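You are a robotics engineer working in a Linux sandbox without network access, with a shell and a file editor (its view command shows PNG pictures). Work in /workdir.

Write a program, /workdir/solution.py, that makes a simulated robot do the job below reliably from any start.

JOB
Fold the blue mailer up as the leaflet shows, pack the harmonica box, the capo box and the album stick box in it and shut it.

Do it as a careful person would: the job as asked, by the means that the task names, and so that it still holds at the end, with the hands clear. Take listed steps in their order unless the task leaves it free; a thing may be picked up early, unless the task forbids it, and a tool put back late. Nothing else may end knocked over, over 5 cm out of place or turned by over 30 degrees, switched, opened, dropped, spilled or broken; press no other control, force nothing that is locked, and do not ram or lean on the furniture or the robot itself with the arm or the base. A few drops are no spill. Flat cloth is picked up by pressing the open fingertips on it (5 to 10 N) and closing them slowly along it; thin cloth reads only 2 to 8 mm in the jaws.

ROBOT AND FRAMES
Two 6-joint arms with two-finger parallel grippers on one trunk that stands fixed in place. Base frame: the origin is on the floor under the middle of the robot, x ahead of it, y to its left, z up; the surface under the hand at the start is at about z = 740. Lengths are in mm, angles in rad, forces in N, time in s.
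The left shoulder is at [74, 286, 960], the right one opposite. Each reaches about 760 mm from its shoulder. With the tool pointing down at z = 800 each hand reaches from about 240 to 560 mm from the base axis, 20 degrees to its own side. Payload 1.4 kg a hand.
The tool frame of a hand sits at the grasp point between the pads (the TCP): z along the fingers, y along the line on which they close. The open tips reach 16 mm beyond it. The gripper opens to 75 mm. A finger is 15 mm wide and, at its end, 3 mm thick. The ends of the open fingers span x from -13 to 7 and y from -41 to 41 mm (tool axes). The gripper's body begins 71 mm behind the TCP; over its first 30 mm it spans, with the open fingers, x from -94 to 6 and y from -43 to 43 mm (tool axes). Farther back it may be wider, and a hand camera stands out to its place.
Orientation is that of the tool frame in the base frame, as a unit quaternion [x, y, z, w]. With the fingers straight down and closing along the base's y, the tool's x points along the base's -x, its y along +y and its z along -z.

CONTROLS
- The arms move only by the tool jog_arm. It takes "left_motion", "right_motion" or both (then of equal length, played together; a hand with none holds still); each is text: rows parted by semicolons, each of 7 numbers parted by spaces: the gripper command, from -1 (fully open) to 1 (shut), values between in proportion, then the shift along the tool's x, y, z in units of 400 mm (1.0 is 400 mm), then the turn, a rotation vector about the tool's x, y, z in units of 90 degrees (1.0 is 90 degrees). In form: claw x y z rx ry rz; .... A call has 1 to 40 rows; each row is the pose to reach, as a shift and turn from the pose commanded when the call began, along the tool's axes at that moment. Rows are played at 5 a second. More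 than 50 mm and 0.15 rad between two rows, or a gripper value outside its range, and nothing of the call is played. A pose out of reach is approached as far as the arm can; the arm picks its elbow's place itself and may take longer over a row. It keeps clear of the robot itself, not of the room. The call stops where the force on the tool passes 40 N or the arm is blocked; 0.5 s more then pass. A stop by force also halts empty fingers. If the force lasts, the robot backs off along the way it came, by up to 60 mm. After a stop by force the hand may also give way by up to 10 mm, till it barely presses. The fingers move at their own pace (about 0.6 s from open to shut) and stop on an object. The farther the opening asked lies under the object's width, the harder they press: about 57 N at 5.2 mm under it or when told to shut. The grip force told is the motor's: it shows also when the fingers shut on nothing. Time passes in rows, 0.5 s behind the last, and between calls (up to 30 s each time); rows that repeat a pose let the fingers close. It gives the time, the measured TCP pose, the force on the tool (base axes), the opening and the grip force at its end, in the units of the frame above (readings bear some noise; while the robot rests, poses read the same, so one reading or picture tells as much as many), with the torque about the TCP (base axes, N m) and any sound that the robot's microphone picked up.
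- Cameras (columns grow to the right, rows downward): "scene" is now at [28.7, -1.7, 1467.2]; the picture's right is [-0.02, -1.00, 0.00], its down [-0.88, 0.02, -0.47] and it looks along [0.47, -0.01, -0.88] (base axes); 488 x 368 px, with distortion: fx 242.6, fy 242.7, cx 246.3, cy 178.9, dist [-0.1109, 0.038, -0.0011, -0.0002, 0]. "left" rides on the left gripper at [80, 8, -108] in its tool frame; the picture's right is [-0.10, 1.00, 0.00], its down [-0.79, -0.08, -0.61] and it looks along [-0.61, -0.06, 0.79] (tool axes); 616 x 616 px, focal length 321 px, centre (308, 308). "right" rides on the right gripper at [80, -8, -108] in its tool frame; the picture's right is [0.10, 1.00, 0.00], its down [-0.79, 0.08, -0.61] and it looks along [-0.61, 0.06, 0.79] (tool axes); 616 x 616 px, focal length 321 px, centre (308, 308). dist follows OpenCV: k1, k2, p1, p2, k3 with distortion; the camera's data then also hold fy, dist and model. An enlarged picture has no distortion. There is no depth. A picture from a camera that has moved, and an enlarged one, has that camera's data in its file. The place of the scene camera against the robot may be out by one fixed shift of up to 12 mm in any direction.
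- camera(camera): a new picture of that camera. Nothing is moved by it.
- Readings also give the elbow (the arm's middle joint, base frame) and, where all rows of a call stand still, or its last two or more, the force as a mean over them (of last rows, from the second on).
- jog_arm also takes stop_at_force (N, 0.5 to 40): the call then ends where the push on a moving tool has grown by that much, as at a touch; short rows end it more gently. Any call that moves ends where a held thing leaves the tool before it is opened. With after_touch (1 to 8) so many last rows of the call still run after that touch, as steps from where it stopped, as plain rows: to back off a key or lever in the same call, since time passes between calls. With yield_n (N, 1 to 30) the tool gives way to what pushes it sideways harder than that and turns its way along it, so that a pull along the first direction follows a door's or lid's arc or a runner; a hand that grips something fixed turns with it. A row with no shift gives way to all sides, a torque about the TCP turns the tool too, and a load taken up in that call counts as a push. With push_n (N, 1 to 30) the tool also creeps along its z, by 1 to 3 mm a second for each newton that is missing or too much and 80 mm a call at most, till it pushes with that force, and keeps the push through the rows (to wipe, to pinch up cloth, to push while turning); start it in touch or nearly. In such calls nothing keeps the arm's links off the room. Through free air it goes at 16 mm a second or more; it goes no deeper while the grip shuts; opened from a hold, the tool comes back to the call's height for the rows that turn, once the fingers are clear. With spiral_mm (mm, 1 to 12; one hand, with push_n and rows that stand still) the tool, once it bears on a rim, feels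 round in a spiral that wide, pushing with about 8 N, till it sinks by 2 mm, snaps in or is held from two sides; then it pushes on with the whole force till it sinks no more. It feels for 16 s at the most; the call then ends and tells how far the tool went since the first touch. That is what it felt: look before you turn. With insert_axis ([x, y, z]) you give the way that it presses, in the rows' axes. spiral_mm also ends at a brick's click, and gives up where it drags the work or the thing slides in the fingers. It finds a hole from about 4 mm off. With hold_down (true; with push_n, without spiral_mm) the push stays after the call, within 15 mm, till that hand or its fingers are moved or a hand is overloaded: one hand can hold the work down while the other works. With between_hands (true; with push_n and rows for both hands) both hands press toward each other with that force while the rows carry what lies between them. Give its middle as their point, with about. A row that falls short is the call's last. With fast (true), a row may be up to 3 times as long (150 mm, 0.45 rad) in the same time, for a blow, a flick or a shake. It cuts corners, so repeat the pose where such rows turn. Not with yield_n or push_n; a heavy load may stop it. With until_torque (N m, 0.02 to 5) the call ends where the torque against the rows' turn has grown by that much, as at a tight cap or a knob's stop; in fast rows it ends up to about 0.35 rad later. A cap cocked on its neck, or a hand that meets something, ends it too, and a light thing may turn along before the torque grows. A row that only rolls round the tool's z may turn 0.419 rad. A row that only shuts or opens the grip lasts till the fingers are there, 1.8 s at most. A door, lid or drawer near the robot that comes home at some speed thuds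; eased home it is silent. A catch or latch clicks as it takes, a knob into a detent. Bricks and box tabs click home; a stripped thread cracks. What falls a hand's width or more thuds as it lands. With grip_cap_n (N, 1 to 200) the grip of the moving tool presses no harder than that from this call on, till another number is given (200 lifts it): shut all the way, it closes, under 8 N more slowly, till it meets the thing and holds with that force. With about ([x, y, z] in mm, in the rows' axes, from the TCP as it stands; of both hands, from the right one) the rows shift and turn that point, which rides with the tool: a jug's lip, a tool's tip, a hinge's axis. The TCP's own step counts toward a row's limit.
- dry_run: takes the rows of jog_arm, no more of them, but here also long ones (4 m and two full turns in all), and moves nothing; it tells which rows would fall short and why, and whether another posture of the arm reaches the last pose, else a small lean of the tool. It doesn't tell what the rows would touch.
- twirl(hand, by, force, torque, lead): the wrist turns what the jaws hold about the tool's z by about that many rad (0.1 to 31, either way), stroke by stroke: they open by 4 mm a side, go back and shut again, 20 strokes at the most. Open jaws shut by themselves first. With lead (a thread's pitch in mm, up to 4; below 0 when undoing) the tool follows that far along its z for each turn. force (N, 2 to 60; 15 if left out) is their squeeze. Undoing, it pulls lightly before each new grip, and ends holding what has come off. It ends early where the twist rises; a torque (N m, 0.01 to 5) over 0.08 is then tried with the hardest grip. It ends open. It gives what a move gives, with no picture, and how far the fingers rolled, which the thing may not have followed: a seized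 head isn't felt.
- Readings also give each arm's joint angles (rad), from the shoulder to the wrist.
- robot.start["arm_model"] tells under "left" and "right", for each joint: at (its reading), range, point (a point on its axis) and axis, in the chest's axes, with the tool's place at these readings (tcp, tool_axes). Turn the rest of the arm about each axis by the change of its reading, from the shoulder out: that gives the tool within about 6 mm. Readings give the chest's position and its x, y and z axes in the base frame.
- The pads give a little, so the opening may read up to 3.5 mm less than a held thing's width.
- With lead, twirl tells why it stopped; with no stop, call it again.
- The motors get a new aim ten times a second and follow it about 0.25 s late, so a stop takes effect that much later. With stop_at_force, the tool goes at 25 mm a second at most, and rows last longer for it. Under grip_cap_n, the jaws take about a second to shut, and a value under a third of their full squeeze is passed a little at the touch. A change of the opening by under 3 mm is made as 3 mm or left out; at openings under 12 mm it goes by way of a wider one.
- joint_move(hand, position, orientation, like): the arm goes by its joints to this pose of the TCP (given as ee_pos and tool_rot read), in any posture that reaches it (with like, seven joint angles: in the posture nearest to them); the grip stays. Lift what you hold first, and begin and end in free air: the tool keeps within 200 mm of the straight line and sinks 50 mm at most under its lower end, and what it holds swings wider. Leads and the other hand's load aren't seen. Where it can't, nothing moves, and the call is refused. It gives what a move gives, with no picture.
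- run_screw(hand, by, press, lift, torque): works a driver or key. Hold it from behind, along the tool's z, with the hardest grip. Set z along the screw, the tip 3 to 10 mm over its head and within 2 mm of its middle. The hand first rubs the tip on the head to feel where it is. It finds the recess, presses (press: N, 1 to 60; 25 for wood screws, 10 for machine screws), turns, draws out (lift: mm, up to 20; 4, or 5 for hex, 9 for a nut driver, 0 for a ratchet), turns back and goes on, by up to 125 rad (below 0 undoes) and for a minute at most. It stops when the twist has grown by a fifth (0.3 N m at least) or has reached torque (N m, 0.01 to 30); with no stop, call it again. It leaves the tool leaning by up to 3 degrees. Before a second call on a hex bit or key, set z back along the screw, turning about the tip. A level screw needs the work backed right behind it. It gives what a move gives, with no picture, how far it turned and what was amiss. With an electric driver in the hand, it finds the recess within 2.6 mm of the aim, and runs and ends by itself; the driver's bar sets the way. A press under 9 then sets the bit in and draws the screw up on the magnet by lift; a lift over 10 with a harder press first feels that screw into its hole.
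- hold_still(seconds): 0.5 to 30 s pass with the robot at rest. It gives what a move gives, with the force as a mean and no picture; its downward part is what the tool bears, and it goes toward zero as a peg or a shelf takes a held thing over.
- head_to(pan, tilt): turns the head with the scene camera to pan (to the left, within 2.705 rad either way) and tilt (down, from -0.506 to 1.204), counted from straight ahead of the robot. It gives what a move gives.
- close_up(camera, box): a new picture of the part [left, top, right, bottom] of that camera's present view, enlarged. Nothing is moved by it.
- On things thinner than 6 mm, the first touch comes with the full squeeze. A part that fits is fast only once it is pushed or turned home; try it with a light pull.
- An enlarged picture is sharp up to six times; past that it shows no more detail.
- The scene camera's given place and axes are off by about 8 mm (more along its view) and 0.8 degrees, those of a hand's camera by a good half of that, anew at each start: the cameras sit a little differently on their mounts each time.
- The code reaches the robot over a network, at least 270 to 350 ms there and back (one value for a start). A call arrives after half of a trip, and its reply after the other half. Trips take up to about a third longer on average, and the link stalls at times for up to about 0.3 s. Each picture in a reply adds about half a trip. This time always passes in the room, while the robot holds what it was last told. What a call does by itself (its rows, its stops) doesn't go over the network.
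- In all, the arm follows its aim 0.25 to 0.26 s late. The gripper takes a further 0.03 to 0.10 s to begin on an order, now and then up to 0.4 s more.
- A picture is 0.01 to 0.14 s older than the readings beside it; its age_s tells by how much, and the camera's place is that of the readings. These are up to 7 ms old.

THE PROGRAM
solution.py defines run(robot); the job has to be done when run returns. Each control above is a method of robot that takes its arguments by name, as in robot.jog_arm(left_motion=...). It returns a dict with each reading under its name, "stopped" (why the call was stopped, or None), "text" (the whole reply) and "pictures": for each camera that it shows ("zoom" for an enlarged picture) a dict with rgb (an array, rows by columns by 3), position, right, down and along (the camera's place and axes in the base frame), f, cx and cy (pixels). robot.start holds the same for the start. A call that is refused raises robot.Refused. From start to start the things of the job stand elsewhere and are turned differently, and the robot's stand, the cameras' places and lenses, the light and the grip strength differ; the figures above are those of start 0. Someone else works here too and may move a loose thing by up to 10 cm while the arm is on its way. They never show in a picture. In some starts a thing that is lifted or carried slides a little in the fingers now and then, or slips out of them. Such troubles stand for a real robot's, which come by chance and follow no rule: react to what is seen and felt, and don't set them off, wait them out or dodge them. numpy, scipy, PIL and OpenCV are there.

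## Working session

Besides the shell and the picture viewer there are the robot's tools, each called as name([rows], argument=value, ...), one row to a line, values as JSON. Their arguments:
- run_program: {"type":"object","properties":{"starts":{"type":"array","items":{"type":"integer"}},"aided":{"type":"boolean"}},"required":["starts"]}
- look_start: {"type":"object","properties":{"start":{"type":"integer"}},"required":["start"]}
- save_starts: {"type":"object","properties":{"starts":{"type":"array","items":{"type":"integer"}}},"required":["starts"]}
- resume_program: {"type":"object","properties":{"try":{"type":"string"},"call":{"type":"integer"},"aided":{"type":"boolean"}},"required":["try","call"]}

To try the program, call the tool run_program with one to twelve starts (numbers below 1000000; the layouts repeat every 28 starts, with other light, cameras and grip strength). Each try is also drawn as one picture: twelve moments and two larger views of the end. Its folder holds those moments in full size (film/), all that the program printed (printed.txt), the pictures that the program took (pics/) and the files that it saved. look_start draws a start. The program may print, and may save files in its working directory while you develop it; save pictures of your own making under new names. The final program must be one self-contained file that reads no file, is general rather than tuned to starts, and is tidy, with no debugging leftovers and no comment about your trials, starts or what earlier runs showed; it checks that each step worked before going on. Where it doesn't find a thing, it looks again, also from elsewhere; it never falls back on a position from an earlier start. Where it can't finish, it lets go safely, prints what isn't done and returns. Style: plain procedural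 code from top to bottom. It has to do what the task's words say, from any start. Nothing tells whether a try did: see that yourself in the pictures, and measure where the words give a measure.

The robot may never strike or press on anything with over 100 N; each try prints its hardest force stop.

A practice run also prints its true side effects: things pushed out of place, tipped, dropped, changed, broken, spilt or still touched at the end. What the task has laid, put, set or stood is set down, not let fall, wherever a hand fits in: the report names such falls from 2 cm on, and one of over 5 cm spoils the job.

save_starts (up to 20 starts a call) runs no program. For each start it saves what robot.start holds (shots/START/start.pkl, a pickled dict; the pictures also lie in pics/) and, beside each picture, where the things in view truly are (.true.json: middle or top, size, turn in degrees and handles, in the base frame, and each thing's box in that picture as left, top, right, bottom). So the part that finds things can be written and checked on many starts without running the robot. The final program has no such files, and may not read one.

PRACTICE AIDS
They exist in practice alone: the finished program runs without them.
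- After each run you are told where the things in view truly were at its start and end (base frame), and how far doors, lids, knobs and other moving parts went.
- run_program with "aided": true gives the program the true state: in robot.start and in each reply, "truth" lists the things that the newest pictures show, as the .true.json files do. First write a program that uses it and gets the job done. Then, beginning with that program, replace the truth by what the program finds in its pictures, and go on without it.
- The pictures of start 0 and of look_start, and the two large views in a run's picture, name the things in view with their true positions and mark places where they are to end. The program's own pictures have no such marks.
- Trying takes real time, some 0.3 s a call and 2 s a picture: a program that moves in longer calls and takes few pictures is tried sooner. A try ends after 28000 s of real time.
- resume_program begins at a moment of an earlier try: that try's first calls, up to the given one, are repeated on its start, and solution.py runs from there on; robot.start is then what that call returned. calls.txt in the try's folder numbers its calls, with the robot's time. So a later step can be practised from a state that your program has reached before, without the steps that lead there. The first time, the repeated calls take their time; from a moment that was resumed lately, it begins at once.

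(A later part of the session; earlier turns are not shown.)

```bash
cd /workdir && for f in old/e_back.py old/e_left049.py old/e_side044.py old/e_wing050.py old/e_close051.py; do echo "#### $f"; cat $f; done; echo; echo "### sol033 tail"; tail -42 old/sol033.py
```

```text
#### old/e_back.py
def experiment():
    rise('right',height=50); upd(); ho=(30,45,22)
    bear_down(15,60,right=at((68,-28,CARD),ho)); rp('right','hold'); upd()
    B=lambda u,r,a,F,pitch=15,down=0: at(arc('back',u,r,a),(-90,55,pitch),force=F*np.array([0,-sin(a),cos(a)])-down*UP)
    move(left=[B(-180,140,5,0),B(-75,140,5,0)],step=15); rp('left','under')
    for u,r,a,F,p in ((-75,140,30,1,15),(-75,135,55,2,15),(-72,115,75,2.5,10),(-68,95,95,3,0),(-65,90,116,3.5,0)):
        move(left=B(u,r,a,F,p),step=12); rp('left',a)
    snap(0,0,100,220); rp('right')
    move(left=B(-65,90,119,3,0,1.5),right=[at((68,-28,CARD),ho),at((72,-34,12),ho)]); rp('left')
    move(right=at((190,-110,50),ho)); rp('left','alone')
    for a in (130,140,148):
        move(left=B(-65,88,a,4,0,1),step=8); rp('left',a)
    snap(0,0,70,220)
    call('hold_still',seconds=8); rp('left')
    move(left=[B(-65,90,130,2,0),B(-65,95,110,0,0),B(-65,100,80,0,0),B(-200,110,75,0,0)],step=15); rp('left','away')
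    park('left','right'); say(ang()); snap(0,30,60,260)
    mark('back')
#### old/e_left049.py
def hold_front(h,u,want=91,N=10):
    m=1 if h=='left' else -1
    G=lambda a,r,g,N=0: at(arc('front',u,r,a),(180,a-90,28),g,force=(0,0,-N),mirror=m)
    a=STATE['folds']['front']
    go_to(**{h:G(a,130,36)})
    move(**{h:G(a,100,36)}); settle(h,within=2); move(**{h:G(a,42,36)},step=20); settle(h,within=1.5)
    move(**{h:G(a,42,8)}); move(**{h:G(a,42,0)},rest=5,grip_cap_n=200); rp(h,'gripped')
    return lambda N=N:G(want,42,0,N)
def ear(end,top,m=1):
    t=-1 if end=='front' else 1
    h='right' if m>0 else 'left'
    name=f'{h} {end} ear'
    def E(a,r=45,F=0,lift=0):
        lean=(-90,-np.interp(a,[20,90,140],[45,55,54]),np.interp(a,[0,40,90,140],[20,32,39,46] if t>0 else [18,22,22,18]))
        off=np.interp(a,[20,90],[8,3])
        p=folded(name,[m*(100+r),t*(62+14),-off],{**STATE['folds'],name:a})*[m,1,1]
        p[2]=max(p[2],10)+lift
        return at(p,lean,force=F*np.array([-sin(a),-t*cos(a),0]),mirror=m)
    go_to(**{h:E(-8,85,0,50)})
    move(**{h:[E(-10,75,0,6),E(-17,48)]}); settle(h); rp(h,'behind ear')
    follow(4,**{h:[E(a,46,np.clip(a/10,0,3)) for a in (5,18,32,46,60,75,90,105,118,130,top,top)]}); rp(h,'in')
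    call('hold_still',seconds=7)
    move(**{h:[E(110,45,2),E(90),E(70),E(55,52,0,10),at((190,0,70),(-90,-52,20),mirror=m)]}); rp(h,'out')
def side(m=1):
    h='right' if m>0 else 'left'; k=h[0]
    V=(k+'ow',k+'wt',k+'iw',k+'fe',k+'be','fw','bw')
    S=lambda u,z,T,p,g,F=(0,0,0),v=-8: at((u,v,z),(-90,-T,p),g,-1,F,m)
    go_to(**{h:S(275,70,52,8,40)}); move(**{h:S(262,8,52,8,40)}); settle(h); move(**{h:[S(262,5,52,8,40),S(235,5,52,8,40)]},step=10)
    A=lambda a,F=0,r=131: S(103.3+r*cos(a),1.4+r*sin(a),52,np.interp(a,[10,70],[8,27]),40,F*np.array([-sin(a),0,cos(a)]))
    move(**{h:[A(a,min(a/30,1.2)) for a in (14,28,42,56,70,84,96,108)]},step=12); rp(h,'up')
    call('hold_still',seconds=3)
    move(**{h:[A(90),A(70),A(58),S(215,115,52,27,40),S(215,62,55,27,55,v=12)]}); rp(h,'outside')
    mark(k+'up')
    move(**{h:[S(u,62,55,30,55,(-F,0,0),12) for u,F in ((170,0),(150,1),(130,1.5),(116,2),(108,2))]},step=12)
    follow(4,**{h:[S(107,z,T,p,g,(-1.5,0,-1),12) for z,T,p,g in ((60,42,33,58),(56,30,36,58),(48,24,40,58),(38,24,42,58),(30,24,42,56))]})
    rp(h,'half'); mark(k+'half')
    for g,T,z in ((44,20,29),(34,15,28),(27,11,26),(19,6,24),(14,1,22)):
        for _ in range(2):
            if move(**{h:S(106,z,T,42,g,v=12)},rest=3,step=3): break
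    rp(h,g)
    STATE[h]['presses with']=PALM
    for z,F in ((17,6),(16,15),(15.5,24)):
        for _ in range(2):
            if move(**{h:S(106,z,0,42,13,(0,F*0.3,-F),12)},step=5,rest=10): break
        rp(h,F)
    move(**{h:(None,None,0.0)},rest=8,grip_cap_n=200); rp(h,'shut')
    STATE[h]['presses with']=TIP
    move(**{h:S(106,22,0,42,16,v=12)},rest=4); move(**{h:S(122,30,0,42,45,v=12)}); rise(h,height=70); move(**{h:S(220,110,0,25,60)}); rp(h,'away')
def experiment():
    upd()
    for h in HANDS: swing(h,joints(h))
    B=lambda u,a,F=0: at(folded('lid',(u,190,-4),{'back':a}),(-90,55,18),force=(0,-F,0))
    move(left=[B(-75,75),B(-220,75),B(-260,110)]); park('left'); upd()
    H=hold_front('right',-55,88)
    way=along_slide(np.array([435,90,-93.]),lambda:H(0),1.0)
    move(right=way,step=15); settle('right',within=2); STATE['mailer']=np.array([435,90,-93.]); rp('right','carried'); upd()
    move(right=H())
    ear('back',138,-1); upd()
    ear('front',138,-1); upd()
    mark('lears'); need(min(STATE['folds']['left back ear'],STATE['folds']['left front ear'])>78,'ears')
    side(-1)
    move(right=H(0)); move(right=(None,None,36.),rest=3); rise('right'); park('left','right'); upd()
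    snap(0,0,90,220)
    mark('box')
#### old/e_side044.py
def nudge(m=1):
    h='right' if m>0 else 'left'
    B=lambda u,a,F=0: at(folded('right wing',(u,196,-12),{'back':a}),(-90,-55,18),force=(0,-F,0),mirror=m)
    move(**{h:[B(195,85),B(190,66),B(138,66)]}); rp(h,'behind')
    STATE['verbose']=('bw','fw','l','rlw')
    follow(3,**{h:[B(138,a,F) for a,F in ((78,0.2),(86,0.4),(93,0.6),(95,0.6))]}); STATE['verbose']=0
    call('hold_still',seconds=4)
    move(**{h:B(138,80)},step=4); rp(h,'eased')
    move(**{h:[B(138,72),B(195,72),B(195,100)]}); rp(h,'off'); upd()
    L=lambda v,z,F=0: at((55,v,z),(-20,-10,35),force=(0,F,0),mirror=m)
    move(**{h:[at((170,-60,110),(-60,-25,25),mirror=m),L(-100,100),L(-95,58)]}); rp(h,'front')
    STATE['verbose']=('bw','fw')
    follow(4,**{h:[L(v,58,F) for v,F in ((-72,0.5),(-64,1.5),(-63,1.5))]}); STATE['verbose']=0
    call('hold_still',seconds=4)
    move(**{h:L(-78,58)},step=3); move(**{h:[L(-95,58),L(-100,100),at((200,-60,110),(-60,-35,20),mirror=m)]}); rp(h,'off'); upd()
def side(m=1):
    h='right' if m>0 else 'left'; k=h[0]
    V=(k+'ow',k+'wt',k+'iw',k+'fe',k+'be','fw','bw')
    S=lambda u,z,T,p,g,F=(0,0,0),v=-8: at((u,v,z),(-90,-T,p),g,-1,F,m)
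    go_to(**{h:S(275,70,52,8,40)}); move(**{h:S(262,8,52,8,40)}); settle(h); move(**{h:[S(262,5,52,8,40),S(235,5,52,8,40)]},step=10)
    A=lambda a,F=0,r=131: S(103.3+r*cos(a),1.4+r*sin(a),52,np.interp(a,[10,70],[8,27]),40,F*np.array([-sin(a),0,cos(a)]))
    move(**{h:[A(a,min(a/30,1.2)) for a in (14,28,42,56,70,84,96,108)]},step=12); rp(h,'up')
    call('hold_still',seconds=5)
    move(**{h:[A(90),A(70),A(58),S(215,115,52,27,40),S(215,62,55,27,55,v=12)]}); rp(h,'outside')
    mark(k+'up')
    move(**{h:[S(u,62,55,30,55,(-F,0,0),12) for u,F in ((170,0),(150,1),(130,1.5),(116,2),(108,2))]},step=12)
    STATE['verbose']=V
    follow(4,**{h:[S(107,z,T,p,g,(-1.5,0,-1),12) for z,T,p,g in ((60,42,33,58),(56,30,36,58),(48,24,40,58),(38,24,42,58),(30,24,42,56))]})
    STATE['verbose']=0
    mark(k+'half')
    for g,T,z in ((44,20,29),(34,15,28),(27,11,26),(19,6,24),(14,1,22)):
        for _ in range(2):
            if move(**{h:S(106,z,T,42,g,v=12)},rest=3,step=3): break
        rp(h,g)
    STATE[h]['presses with']=PALM
    for z,F in ((17,6),(16,15),(15.5,24)):
        for _ in range(2):
            if move(**{h:S(106,z,0,42,13,(0,F*0.3,-F),12)},step=5,rest=10): break
        rp(h,F)
    for _ in range(2): call('hold_still',seconds=6); rp(h,'wait')
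    move(**{h:(None,None,0.0)},rest=8,grip_cap_n=12); rp(h,'shut')
    move(**{h:(None,None,0.0)},rest=8,grip_cap_n=200); rp(h,'shut')
    mark('pressed')
    STATE[h]['presses with']=TIP
    move(**{h:S(106,22,0,42,16,v=12)},rest=4); rp(h,'open'); move(**{h:S(122,30,0,42,45,v=12)});  rp(h,'open'); rise(h,height=70); move(**{h:S(220,110,0,25,60)}); rp(h,'away')
def experiment():
    upd(); STATE['cap']=0.27
    nudge(); mark('nudged')
    side()
    snap(30,0,50,190)
    mark('side')
#### old/e_wing050.py
def hold_front(h,u,want=91,N=10):
    m=1 if h=='left' else -1
    G=lambda a,r,g,N=0: at(arc('front',u,r,a),(180,a-90,28),g,force=(0,0,-N),mirror=m)
    a=STATE['folds']['front']
    go_to(**{h:G(a,130,36)})
    move(**{h:G(a,100,36)}); settle(h,within=2); move(**{h:G(a,42,36)},step=20); settle(h,within=1.5)
    move(**{h:G(a,42,8)}); move(**{h:G(a,42,0)},rest=5,grip_cap_n=200); rp(h,'gripped')
    return lambda N=N:G(want,42,0,N)
def wing(top,m=1):
    h='right' if m>0 else 'left'; name=h+' wing'
    def E(a,r=52,F=0):
        lean=(-90,-np.interp(a,[0,90,155],[55,55,45]),np.interp(a,[0,90,155],[18,32,50]))
        p=folded(name,[m*(92+r),198,-4],{**STATE['folds'],name:a})*[m,1,1]
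        return at(p,lean,force=F*np.array([-sin(a),-cos(a),0]),mirror=m)
    go_to(**{h:raised(E(10,110),30)})
    move(**{h:[E(-15,95),E(-22,54)]}); settle(h,within=2); rp(h,'behind wing')
    STATE['verbose']=('l','rlw','llw','bw')
    follow(4,**{h:[E(a,52,np.clip(a/10,0,2.4)) for a in (5,20,36,52,68,84,100,115,130,143,top,top)]}); STATE['verbose']=0
    call('hold_still',seconds=6)
    move(**{h:[E(120,52,1),E(95),E(70),E(55,60),at((190,0,170),(-90,-50,20),mirror=m)]}); rp(h,'out')
PIT=68
def flap(top,m=1):
    h='right' if m>0 else 'left'
    def G(a,g,u=52,r=32,L=0):
        F={**STATE['folds'],'flap':a,'lid':L}
        return at(folded('flap',[u,245.5+r,0],F),(0,F['back']-90+L+a,PIT),g,mirror=m)
    L=STATE['folds'].get('lid',0)
    go_to(**{h:G(0,40,125,45,L)}); settle(h,within=2); move(**{h:G(0,40,L=L)},step=20); settle(h,within=2)
    move(**{h:G(0,8,L=L)}); move(**{h:G(0,0,L=L)},rest=5); rp(h,'flap gripped')
    for a in (30,60,90,top):
        move(**{h:[G(b,0,L=-b*0.06) for b in (a-20,a-10,a)]}); rp(h,a)
    call('hold_still',seconds=5)
    back=0.66*top-9
    move(**{h:[G(b,0) for b in np.linspace(top,back,5)]}); move(**{h:G(back,25)},rest=3); move(**{h:G(back,25,135,55)}); rp(h,'out')
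def experiment():
    upd(); STATE['folds'].update({'left wing':96}); STATE['seen']['left wing']=96
    H=hold_front('left',-55,88)
    way=along_slide(np.array([440,70,-90.]),lambda:H(0),1.0)
    move(left=way,step=15); settle('left',within=2); STATE['mailer']=np.array([440,70,-90.]); rp('left','carried'); upd()
    move(left=H())
    wing(154); upd(); mark('wings')
    flap(110); upd()
    move(left=H(0)); move(left=(None,None,30.),rest=3); move(left=at((-120,-70,130),(180,0,28),30)); park('left','right'); upd()
    snap(0,0,110,200); say(ang())
    mark('flap')
#### old/e_close051.py
def close(m=-1):
    h='right' if m>0 else 'left'
    F0=dict(STATE['folds'])
    def fork(L,a,tau,r=42,N=0,lift=0):
        F={**F0,'lid':L,'flap':a}
        p=folded('flap',[0,245.5+r,-2.5],F); c=folded('lid',[0,245.5,-2.5],F); d=folded('lid',[0,200,-2.5],F)-c
        y=np.array([cos(tau),sin(tau)]); g,s=np.linalg.solve(np.column_stack([y,-d[1:]]),(c-p)[1:])
        g=np.clip(g if s>0.1 else 52,40,56)
        return at(p+lift*UP,(0,tau,25),g-2,1,N*np.array([0,sin(L)*0.8,-cos(L*0.8)]),m)
    L0,a0=F0['lid'],F0['flap']
    go_to(**{h:fork(L0,a0,5,lift=40)}); move(**{h:fork(L0,a0,5,lift=10)}); settle(h,within=1.5)
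    STATE['verbose']=('l','tf','rlw','llw')
    follow(5,**{h:[fork(L,a,tau,N=F) for L,a,tau,F in ((L0+2,a0+4,5,0.5),(8,80,5,1.5),(16,88,5,2.5),(24,96,5,3),(32,102,5,3.5),(40,107,8,3.5),(46,110,12,3.5),(52,110,16,3.5),(58,110,20,3.5),(63,108,22,3.5),(67,106,24,3.5))]})
    STATE['verbose']=0
    snap(0,0,90,150); mark('entered')
    def P(L,g,F,tau,r=74):
        return at(folded('lid',[0,131.8+r,-2.5],{**F0,'lid':L}),(0,tau,25),g,-1,F*np.array([0,-cos(L),-sin(L)]),m)
    move(**{h:P(68,58,3,15)},step=5); rp(h); move(**{h:P(69,72,3,5)},step=5); rp(h)
    STATE['verbose']=('l','tf','rlw','llw')
    follow(6,**{h:[P(L,72,3,0) for L in (74,80,85,90,92,93)]}); STATE['verbose']=0
    call('hold_still',seconds=8); rp(h)
    move(**{h:[P(90,72,0,0),P(80,72,0,0)]},step=3); rp(h); rise(h); rp(h)
def experiment():
    upd(); STATE['folds'].update({'flap':67,'lid':2,'back':89})
    close()
    park('left'); snap(0,0,60,170); say(ang())
    call('hold_still',seconds=20); snap(0,0,60,170); say(ang())
    mark('shut')

### sol033 tail
    if not ok: raise Trouble(what)
def front_wall():
    u=52
    go_to(left=at((-110,-40,110),(180,0,28))); move(left=at((-40,-10,60),(180,0,28)),rest=0)
    bear_down(22,20,left=at((-40,17,CARD),(180,0,28))); upd(); rp('left')
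    B=lambda p,a=0,F=0: at(p,(-8,np.interp(a,[50,110],[30,55]),32),np.interp(a,[60,110],[45,28]),1,force=F*np.array([0,sin(a),cos(a)]))
    go_to(right=at((u+20,-140,70),(0,10,32),45,1)); move(right=B((u,-140,7))); settle('right')
    move(right=[B((u,-140,5)),B((u,-122,5))],step=8); rp('right','under',ftip('right',1))
    STATE['verbose']=('fw',)
    A=lambda a,F=0,r=None: B(arc('front',u,r or np.interp(a,[0,30,60,100],[63,58,58,54]),a),a,F)
    follow(right=[A(a,min(a/14,4)) for a in (12,24,36,48,60,72,84,96,108,120,130,138,143,143)])
    STATE['verbose']=0
    call('hold_still',seconds=8); snap(20,-40,40,170); rp('right')
    move(right=[A(125,2),A(110,1),A(90),A(78),A(78,0,95),at((150,-100,95),(0,10,40)),at((220,-80,95),(0,10,40))]); rp('right','away')
def ear(end,top,m=1):
    t=-1 if end=='front' else 1
    h='right' if m>0 else 'left'
    def E(a,r=42,F=0,z=35):
        lean=(0,0,30) if t<0 else (-90,-50,np.interp(a,[0,60,130],[12,27,40]))
        return at((100+r*cos(a)+4*sin(a),t*(62-r*sin(a)+4*cos(a)),z),lean,force=F*np.array([-sin(a),-t*cos(a),0]),mirror=m)
    go_to(**{h:E(5,110,0,70)})
    move(**{h:[E(-9,75),E(-14,44)]}); settle(h); rp(h,'behind ear')
    STATE['verbose']=('fw','bw',h[0]+end[0]+'e')
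    follow(4,**{h:[E(a,42,np.clip(a/15,0,2)) for a in (10,30,50,70,90,110,top,top)]}); STATE['verbose']=0
    call('hold_still',seconds=7); snap(60*m,0,50,150)
    move(**{h:[E(100),E(70),at((150,-10,55),(0,0,30) if t<0 else (-90,-50,25),mirror=m),at((200,-10,80),(0,0,30) if t<0 else (-90,-50,25),mirror=m)]}); rp(h,'out')
def experiment():
    upd(); say(STATE['mailer'])
    o=(-90,-52,8); I=lambda u,z,g=40: at((u,0,z),o,g,-1)
    go_to(right=I(275,70)); move(right=I(262,8)); settle('right'); move(right=[I(262,5),I(237,5)],step=10); rp('right','under',ftip('right',-1))
    H=lambda g=0: at((183.2+52*cos(34),0,1.4+52*sin(34)),o,g)
    move(right=H(20)); rp('right')
    carry('right',np.array([418,170,6-90.]),H); rp('right','carried')
    move(right=[at((262,0,55),o,30),at((275,0,80),o,30)]); upd(); say(STATE['mailer'],ang())
    mark('slid')
    front_wall(); need(now('front wall')>70 or now('front wall')==-99,'fw')
    rise('left',height=12); upd(); bear_down(22,14,left=at((-55,-5,CARD),(180,0,28))); upd()
    mark('front')
    ear('back',130); upd()
    ear('front',130); upd()
    snap(30,0,50,190)
    mark('ears')
```

```bash
cd /workdir && cat chk.py mock.py t.py off.py mont.py o.sh; ls runs/024_start0 runs/023_start0; cat shots/0/pics/*scene*.true.json | head -c 2500
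```

```text
# offline geometry checker
from off import *
from scipy.spatial import cKDTree
def _poly_pts(poly,st):
    poly=np.array(poly,np.float32); lo,hi=poly.min(0),poly.max(0); out=[]
    for a,b in zip(poly,np.roll(poly,-1,0)):
        n=max(1,int(np.linalg.norm(b-a)/st)); out+=[a+(b-a)*i/n for i in range(n)]
    for x in np.arange(lo[0]+st/2,hi[0],st):
        for y in np.arange(lo[1]+st/2,hi[1],st):
            if cv2.pointPolygonTest(poly,(float(x),float(y)),True)>st/3: out.append((x,y))
    return np.array(out)
def _box(lo,hi,st=9):
    g=[np.linspace(a,b,max(2,int((b-a)/st)+2)) for a,b in zip(lo,hi)]
    P=np.array(np.meshgrid(*g)).reshape(3,-1).T
    return P[((P==lo)|(P==hi)).any(1)]
FP=_poly_pts([(7,16),(-5,16),(-50,-37),(-75,-52),(-75,-62),(7,-62)],5)
FT=np.interp(-FP[:,1],[-16,14,62],[2.2,8,26])
BODY=_box((-98,-50,-95),(7,50,-62))
CAM=np.vstack([_box((-20,-7,-135),(85,7,-122)),_box((74,-15,-142),(108,15,-108))])
def gripper(hand,g):
    f=[np.column_stack([FP[:,0],s*(g/2+t*FT),FP[:,1]]) for s in (1,-1) for t in (0,1)]
    cam=CAM+[0,8 if hand=='left' else -8,0]*(CAM[:,:1]>70)
    P=np.vstack(f+[BODY,cam]); n=len(FP)
    tag=np.array(['fing']*4*n+['body']*len(BODY)+['cam']*len(CAM),dtype='U6'); tag[:4*n][np.tile(FP[:,1]>-2,4)]='tip'
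    return P,tag
def arm_cloud(hand,q,g,true=True):
    p,R,J,A=(true_chain if true else chain)(hand,q)
    P,tag=gripper(hand,g); P=p+P@R.T; r=np.zeros(len(P))
    S=[]
    def cap(a,b,rad,name):
        for s in np.linspace(0,1,max(2,int(np.linalg.norm(b-a)/12))): S.append((*(a+(b-a)*s),rad,name))
    w=p+R@[-44.1,0,-166.3]
    cap(p+R@[-44.1,0,-110],w,31,'mot')
    cap(w,w+A[4]*68,30,'j5')
    for a in range(0,360,45): S.append((*(w+A[4]*90+22*turn(A[4],a)@A[3]),8,'j5'))
    cap(w,J[3],26,'j5')
    cap(J[3]-A[3]*14,J[3]+A[3]*14,33,'j4')
    # forearm: 245 along, 60 across
    e=J[3]-J[2]; a=np.arctan2(60,245); ax=spin(A[3]*a)@unit(e); ax2=spin(-A[3]*a)@unit(e)
    up=J[3]-245*(ax if ax[2]<ax2[2] else ax2)
    cap(up,J[3],30,'fore'); cap(J[2],up,45,'elb'); cap(J[1],J[2],33,'upper')
    P=np.vstack([P,[s[:3] for s in S]]); r=np.r_[r,[s[3] for s in S]]; tag=np.r_[tag,[s[4] for s in S]]
    return P,r,tag
def arm_arm(a,b):
    from scipy.spatial.distance import cdist
    d=cdist(a[0][::1],b[0][::1])-a[1][:,None]-b[1][None]; i,j=np.unravel_index(d.argmin(),d.shape)
    return d[i,j],a[2][i],b[2][j]
def arm_plate(a,x=165,z=866):
    d=np.hypot(np.maximum(a[0][:,0]-x,0),np.maximum(np.abs(a[0][:,2]-z+10)-10,0))-a[1]; d[a[2]=='upper']=999
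    return d.min(),a[2][d.argmin()]
def panel_dist(P,name,folds):
    o=folded(name,[[0,0,0],[1,0,0],[0,1,0],[0,0,1]],folds); L=(P-o[0])@(o[1:]-o[0]).T
    poly=np.array(PANELS[name][3],float); a,b=poly,np.roll(poly,-1,0); e=b-a
    w=L[:,None,:2]-a; t=np.clip((w*e).sum(2)/(e*e).sum(1),0,1); d=np.linalg.norm(w-t[...,None]*e,axis=2).min(1)
    ins=(e[:,0]*w[...,1]-e[:,1]*w[...,0]>=0).all(1)
    return np.hypot(np.where(ins,0,d),L[:,2])-1.4
def loc(p):
    x,y,yaw=STATE['mailer']; return (np.asarray(p,float)-[x,y,TABLE])@turn(UP,yaw)
def arm_card(c,folds,touch=()):
    P=loc(c[0]); best=(999,'','')
    for n in PANELS:
        d=panel_dist(P,n,folds)-c[1]
        flat=abs(folded(n,np.c_[np.array(PANELS[n][3]),np.zeros(len(PANELS[n][3]))],folds)[:,2]).max()<2
        if n in touch or flat: d[(c[2]=='tip')|(c[2]=='fing')]=999
        if d.min()<best[0]: best=(d.min(),str(c[2][d.argmin()]),n)
    d=P[:,2]-c[1]; d[c[2]=='tip']=999; d[(c[2]=='fing')]+=3
    if d.min()<best[0]: best=(d.min(),str(c[2][d.argmin()]),'table')
    return best
def setm(x,y,psi): STATE['mailer']=np.array([x,y,psi-90.])
def T(u,v,z,zd,yd,g=0,f=0,F=(0,0,0)):
    R=axes(heading(zd),heading(yd)); return (place([u,v,z])-R@(TIP+[0,f*(g/2+1),0]),R,g,heading(F))
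def jmargin(h,q):
    r=STATE[h]['range']; m=np.minimum(q-r[:,0],r[:,1]-q); m[2]=min(m[2],q[2]-0.25); return m.min(),int(m.argmin())+1
def check(h,way,other=None,q=None):
    # way: list of (waypoint, folds, touch)
    out=dict(miss=0,jm=(9,0),card=(999,),plate=(999,),arm=(999,))
    for k,(w,folds,touch) in enumerate(way):
        q,m=solve(h,w[0],w[1],q); c=arm_cloud(h,q,w[2])
        out['miss']=max(out['miss'],m); out['jm']=min(out['jm'],jmargin(h,q)+(k,))
        out['card']=min(out['card'],arm_card(c,folds,touch)+(k,)); out['plate']=min(out['plate'],arm_plate(c)+(k,))
        if other is not None: out['arm']=min(out['arm'],arm_arm(c,other)+(k,))
    return out
def fmt(o):
    f=lambda t:' '.join('%.2g'%x if isinstance(x,float) and abs(x)<3 else '%.0f'%x if isinstance(x,float) else str(x) for x in t)
    return f"miss {o['miss']:.0f} | jm {f(o['jm'])} | card {f(o['card'])} | plate {f(o['plate'])}"+(f" | arm {f(o['arm'])}" if o['arm'][0]<999 else '')
def tool(az,tilt,roll):
    z=np.array([cos(az)*sin(tilt),sin(az)*sin(tilt),-cos(tilt)]); y=np.array([-sin(az),cos(az),0])
    return z,turn(z,roll)@y
def W(p,o,g=0,f=0): return T(*p,*tool(*o),g,f)
def score(o): return min(o['card'][0],o['plate'][0]-10,o['arm'][0]-10,o['jm'][0]*150-o['miss']*3)
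def cloud(h,w): return arm_cloud(h,solve(h,w[0],w[1])[0],w[2])
NAMES={'front wall':'front','back wall':'back','lid':'lid','tuck flap':'flap','lid flap':'flap'}
for _s in ('left','right'):
    NAMES.update({f'{_s} front ear':f'{_s} front ear',f'{_s} back ear':f'{_s} back ear',f'{_s} outer wall':f'{_s} outer',f'{_s} wall top':f'{_s} top',f'{_s} inner wall':f'{_s} inner',f'{_s} lid wing':f'{_s} wing'})
def replay(run,mark_run,mark,calls,hands=HANDS,near=6,folds={}):
    L,V=loadrun(run); loadmark(mark_run,mark); t0,m0=STATE["true0"]; folds=dict(folds)
    for n,name,a,tr,m in L:
        T={t['name']:t for t in tr or []}
        for k,t in T.items():
            if 'now' in t and k[12:] in NAMES: folds[NAMES[k[12:]]]=t['now']
        if 'blue mailer' in T:
            b=T['blue mailer']; mm=np.array([*b['centre'][:2],b['yaw']]); d=turn(UP,m0[2]-t0[2])[:2,:2]@(mm[:2]-t0[:2]); STATE['mailer']=np.r_[m0[:2]+d,m0[2]+mm[2]-t0[2]]
        if n in calls:
            print(n,{k:v for k,v in folds.items() if abs(v)>2})
            C={h:arm_cloud(h,a[h][0],a[h][3]) for h in HANDS}
            for h in hands:
                c=C[h]; P=loc(c[0]); p,R=true_chain(h,a[h][0])[:2]
                print('  ',h,'tips',[loc(p+R@(TIP+[0,f*(a[h][3]/2+1),0])) for f in (1,-1)],'z',(R[:,2]@turn(UP,STATE['mailer'][2])).round(2)*100,'lag',((a[h][1]-a[h][0])*1000).round())
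                for nme in PANELS:
                    d=panel_dist(P,nme,folds)-c[1]
                    if d.min()<near: i=d.argmin(); print('      ',nme,'%.1f'%d[i],c[2][i],P[i],'tool',(c[0][i]-p)@R)
            print('   arms',arm_arm(C['left'],C['right']))
from chk import *
import chk, off, inspect
G=off.__dict__
REC=[]; OPT=dict(card=True,ignore=())
def _where():
    for f in inspect.stack(0)[2:]:
        if f.function not in ('move','travel','go_to','rise','park','play','bear_down','<dictcomp>','_where','send'): return f"{f.function}:{f.lineno}"
def _play(paths,rest=2,**o):
    n=len(next(iter(paths.values()))); w=_where(); rec=dict(w=w,miss=STATE.pop('miss',0),jm=(9,0),card=(999,),plate=(999,),arm=(999,))
    for k in sorted(set(list(range(0,n,2))+[n-1])):
        for h,p in paths.items(): STATE[h].update(goal=p[k][0],sent=p[k][0],grip=p[k][1],force=p[k][2])
        if OPT.get('fast'):
            for h in paths: rec['jm']=min(rec['jm'],jmargin(h,STATE[h]['goal']))
            continue
        c={h:arm_cloud(h,STATE[h]['goal'],STATE[h]['grip']) for h in HANDS}
        for h in paths:
            rec['jm']=min(rec['jm'],jmargin(h,STATE[h]['goal'])); rec['plate']=min(rec['plate'],arm_plate(c[h]))
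            if OPT['card']: rec['card']=min(rec['card'],arm_card(c[h],STATE['folds'],OPT['ignore']))
        rec['arm']=min(rec['arm'],arm_arm(c['left'],c['right']))
        if any(np.linalg.norm(STATE[h]['force'])>5 for h in HANDS):
            c={h:arm_cloud(h,STATE[h]['goal']+strain(h,STATE[h]['goal'],STATE[h]['force']),STATE[h]['grip']) for h in HANDS}
            d=arm_arm(c['left'],c['right']); rec['arm']=min(rec['arm'],(d[0],d[1]+'*',d[2]))
            for h in paths: d=arm_plate(c[h]); rec['plate']=min(rec['plate'],(d[0],d[1]+'*'))
    REC.append(rec); return True
G['play']=_play; G['settle']=lambda *a,**k:None; G['joints']=lambda h:STATE[h]['goal']; G['opening']=lambda h:75
def reset(x,y,psi,folds={}):
    setm(x,y,psi); STATE['folds']=dict(folds); REC.clear(); STATE.pop('miss',0)
    for h in HANDS: STATE[h].update(goal=park_angles(h),sent=park_angles(h),grip=0.,force=np.zeros(3))
def total():
    o=dict(miss=max(r['miss'] for r in REC),**{k:min(r[k] for r in REC) for k in ('jm','card','plate','arm')}); return o
def show(all=False):
    for r in REC:
        if all or r['miss']>2 or r['card'][0]<3 or r['plate'][0]<20 or r['arm'][0]<20: print('  ',r['w'],fmt(r))
_j=off.joints
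G['joints']=lambda h:np.array(STATE['reading'][h+'_joint angles'])[JOINTS]
start(0)
G['joints']=lambda h:STATE[h]['goal']
play=_play
def jump(h,w,**folds):
    STATE['folds'].update({k.replace('_',' '):v for k,v in folds.items()})
    q,m=solve(h,*w[:2],STATE[h]['goal']); STATE['miss']=m; _play({h:[(q,w[2],w[3])]})
def say(*a): pass
rp=snap=upd=mark=ftip=ang=lambda *a,**k:0
call=G['call']=lambda *a,**k:{}
now=lambda n:90
G['lack']=lambda h:np.zeros(3)
need=lambda *a:0
from mock import *
import mock
hand_view=scene_view=lambda *a:0
def swing(*a): pass
exec(open('e.py').read())
BOX={'back':88,'front':88,'left wing':96,**{f'{s} {n}':90 for s in HANDS for n in ('inner','top','outer','front ear','back ear')}}
STATE['seen']={}
reset(453,81,2,BOX)
experiment(); R0=total(); REC[:]=[r for r in REC if r['card'][1] not in ('tip','fing') or r['miss']>1 or r['arm'][0]<20 or r['plate'][0]<20]; show(); print(fmt(R0))
# offline helpers
import pickle,glob,sys,numpy as np,cv2
exec(''.join(open(f).read() for f in sorted(glob.glob('/workdir/src/*.py'))))
np.set_printoptions(precision=1,suppress=True,linewidth=220)
def start(s=0):
    st=pickle.load(open(f'/workdir/shots/{s}/start.pkl','rb')); STATE.update(reading=st)
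    for h in HANDS: set_up_arm(h,st)
    return st
def rundir(r): return sorted(glob.glob('/workdir/runs/*'))[-1] if r=='last' else glob.glob(f'/workdir/runs/{r}*')[0]
def loadrun(r):
    L,V=pickle.load(open(rundir(r)+'/log.pkl','rb'))
    for v in V: v['rgb']=cv2.imdecode(v['png'],1)
    return L,V
def loadmark(r,m):
    n,st=pickle.load(open(f'{rundir(r)}/mark_{m}.pkl','rb')); STATE.update(st); return n
import sys,glob,numpy as np,cv2,os
# usage: mont.py run cols [scale] nums...
run=sys.argv[1]
run=sorted(glob.glob('runs/*'))[-1] if run=='last' else glob.glob(f'runs/{run}*')[0]
cols=int(sys.argv[2]); sc=float(sys.argv[3])
fs=sorted(glob.glob(run+'/pics/*.png'))
sel=sys.argv[4:]
if sel:
    out=[]
    for s in sel:
        a,b=(s.split('-')+[s])[:2] if '-' in s else (s,s)
        out+=[f for f in fs if int(a)<=int(os.path.basename(f).split('_')[0])<=int(b)]
    fs=out
else: fs=[f for f in fs if not os.path.basename(f).startswith('000')]
L=[]
for f in fs:
    im=cv2.imread(f); 
    im=(255*(im/255.)**0.7).astype(np.uint8)
    k=sc*488/im.shape[1]; im=cv2.resize(im,None,fx=k,fy=k,interpolation=cv2.INTER_AREA if k<1 else cv2.INTER_CUBIC)
    cv2.putText(im,os.path.basename(f)[:-4],(3,14),0,0.5,(0,255,255),1); L.append(im)
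rows=[]
for i in range(0,len(L),cols):
    r=L[i:i+cols]; H=max(x.shape[0] for x in r); Wd=L[0].shape[1]
    r=[cv2.copyMakeBorder(x[:,:Wd],0,H-x.shape[0],0,max(0,Wd-x.shape[1]),0) for x in r]+[np.zeros((H,Wd,3),np.uint8)]*(cols-len(r))
    rows.append(np.hstack(r))
cv2.imwrite('tmp/m.png',np.vstack(rows)); print(run,len(L))
cat $(ls -d runs/* | tail -1)/out.txt | grep -v STOP | sed -E 's/ (rbe|rfe|lbe|lfe|row|low)=(89|90)//g; s/ (riw|liw|rwt|lwt)=(88|89|90|91|92)//g'
runs/023_start0:
calls.txt
film
film.png
log.pkl
mark_back.pkl
mark_flipped.pkl
out.txt
pics
printed.txt
solution.py

runs/024_start0:
calls.txt
film
film.png
log.pkl
mark_back.pkl
mark_bent.pkl
out.txt
pics
printed.txt
solution.py
{"time_s": 0.0, "things": [{"name": "blue mailer", "centre": [405.0, 129.0, 741.0], "size": [206.0, 118.0, 3.0], "yaw": -77.0, "tilt": 0, "foot_top_z": [740.0, 743.0], "box": [172, 173, 235, 208]}, {"name": "harmonica box", "centre": [435.0, -346.0, 756.0], "size": [108.0, 34.0, 17.0], "yaw": 162.0, "tilt": 0, "foot_top_z": [748.0, 765.0], "box": [336, 167, 349, 187]}, {"name": "blue mailer inside", "top": [409.0, 130.0, 743.0], "size": [162.0, 91.0], "yaw": -77.0}, {"name": "capo box", "centre": [457.0, -277.0, 756.0], "size": [85.0, 45.0, 16.0], "yaw": 162.0, "tilt": 0, "foot_top_z": [748.0, 764.0], "box": [314, 154, 330, 179]}, {"name": "album stick box", "centre": [479.0, -209.0, 756.0], "size": [70.0, 40.0, 16.0], "yaw": 162.0, "tilt": 0, "foot_top_z": [748.0, 764.0], "box": [294, 152, 310, 172]}, {"name": "blue mailer front wall", "centre": [312.0, 107.0, 741.0], "moves": "turns", "axis": [-0.23, 0.97, 0.0], "pivot": [347.0, 116.0, 741.0], "now": 0.0, "shut_open": [90.0, 0.0], "box": [177, 193, 244, 229]}, {"name": "blue mailer right front ear", "centre": [342.0, -15.0, 741.0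], "handles": [[351.0, -35.0, 741.0]], "moves": "turns", "axis": [-0.97, -0.23, 0.0], "pivot": [334.0, 10.0, 741.0], "now": -0.0, "shut_open": [90.0, 0.0], "box": [238, 190, 258, 212]}, {"name": "order board", "centre": [457.0, -277.0, 744.0], "size": [140.0, 220.0, 8.0], "yaw": 162.0, "tilt": 0, "foot_top_z": [740.0, 748.0], "box": [287, 144, 354, 193]}, {"name": "blue mailer right inner wall", "centre": [455.0, -84.0, 741.0], "handles": [[461.0, -112.0, 741.0]], "moves": "turns", "axis": [-0.97, -0.23, 0.0], "pivot": [447.0, -49.0, 741.0], "now": 0.0, "shut_open": [90.0, 0.0], "box": [253, 155, 281, 186]}, {"name": "blue mailer right wall top", "centre": [446.0, -46.0, 741.0], "moves": "turns", "axis": [-0.97, -0.23, 0.0], "pivot": [445.0, -43.0, 741.0], "now": 0.0, "shut_open": [90.0, 0.0], "box": [251, 158, 262, 187]}, {"name": "blue mailer left front ear", "centre": [284.0, 231.0, 741.0], "handles": [[283.0, 252.0, 741.0]], "moves": "turns", "axis": [0.97, 0.23, 0.0], "pivot": [288.0, 204.0, 741.0], "now": -0.0, "shut_open": [90.0, 0.0], "box": [161, 207, 180, 229]}, {"name": "blue mailer right outer wall", "centre": [437.0, -7.0, 741.0], "moves": "turns", "axis": [-0.97, -0.23, 0.0], "pivot": [428.0, 29.0, 741.0], "now": -0.0, "shut_open": [90.0, 0.0], "box": [234, 158, 261, 192]}, {"name": "blue mailer left outer wall", "centre": [373.0, 265.0, 741.0], "moves": "turns", "a
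```

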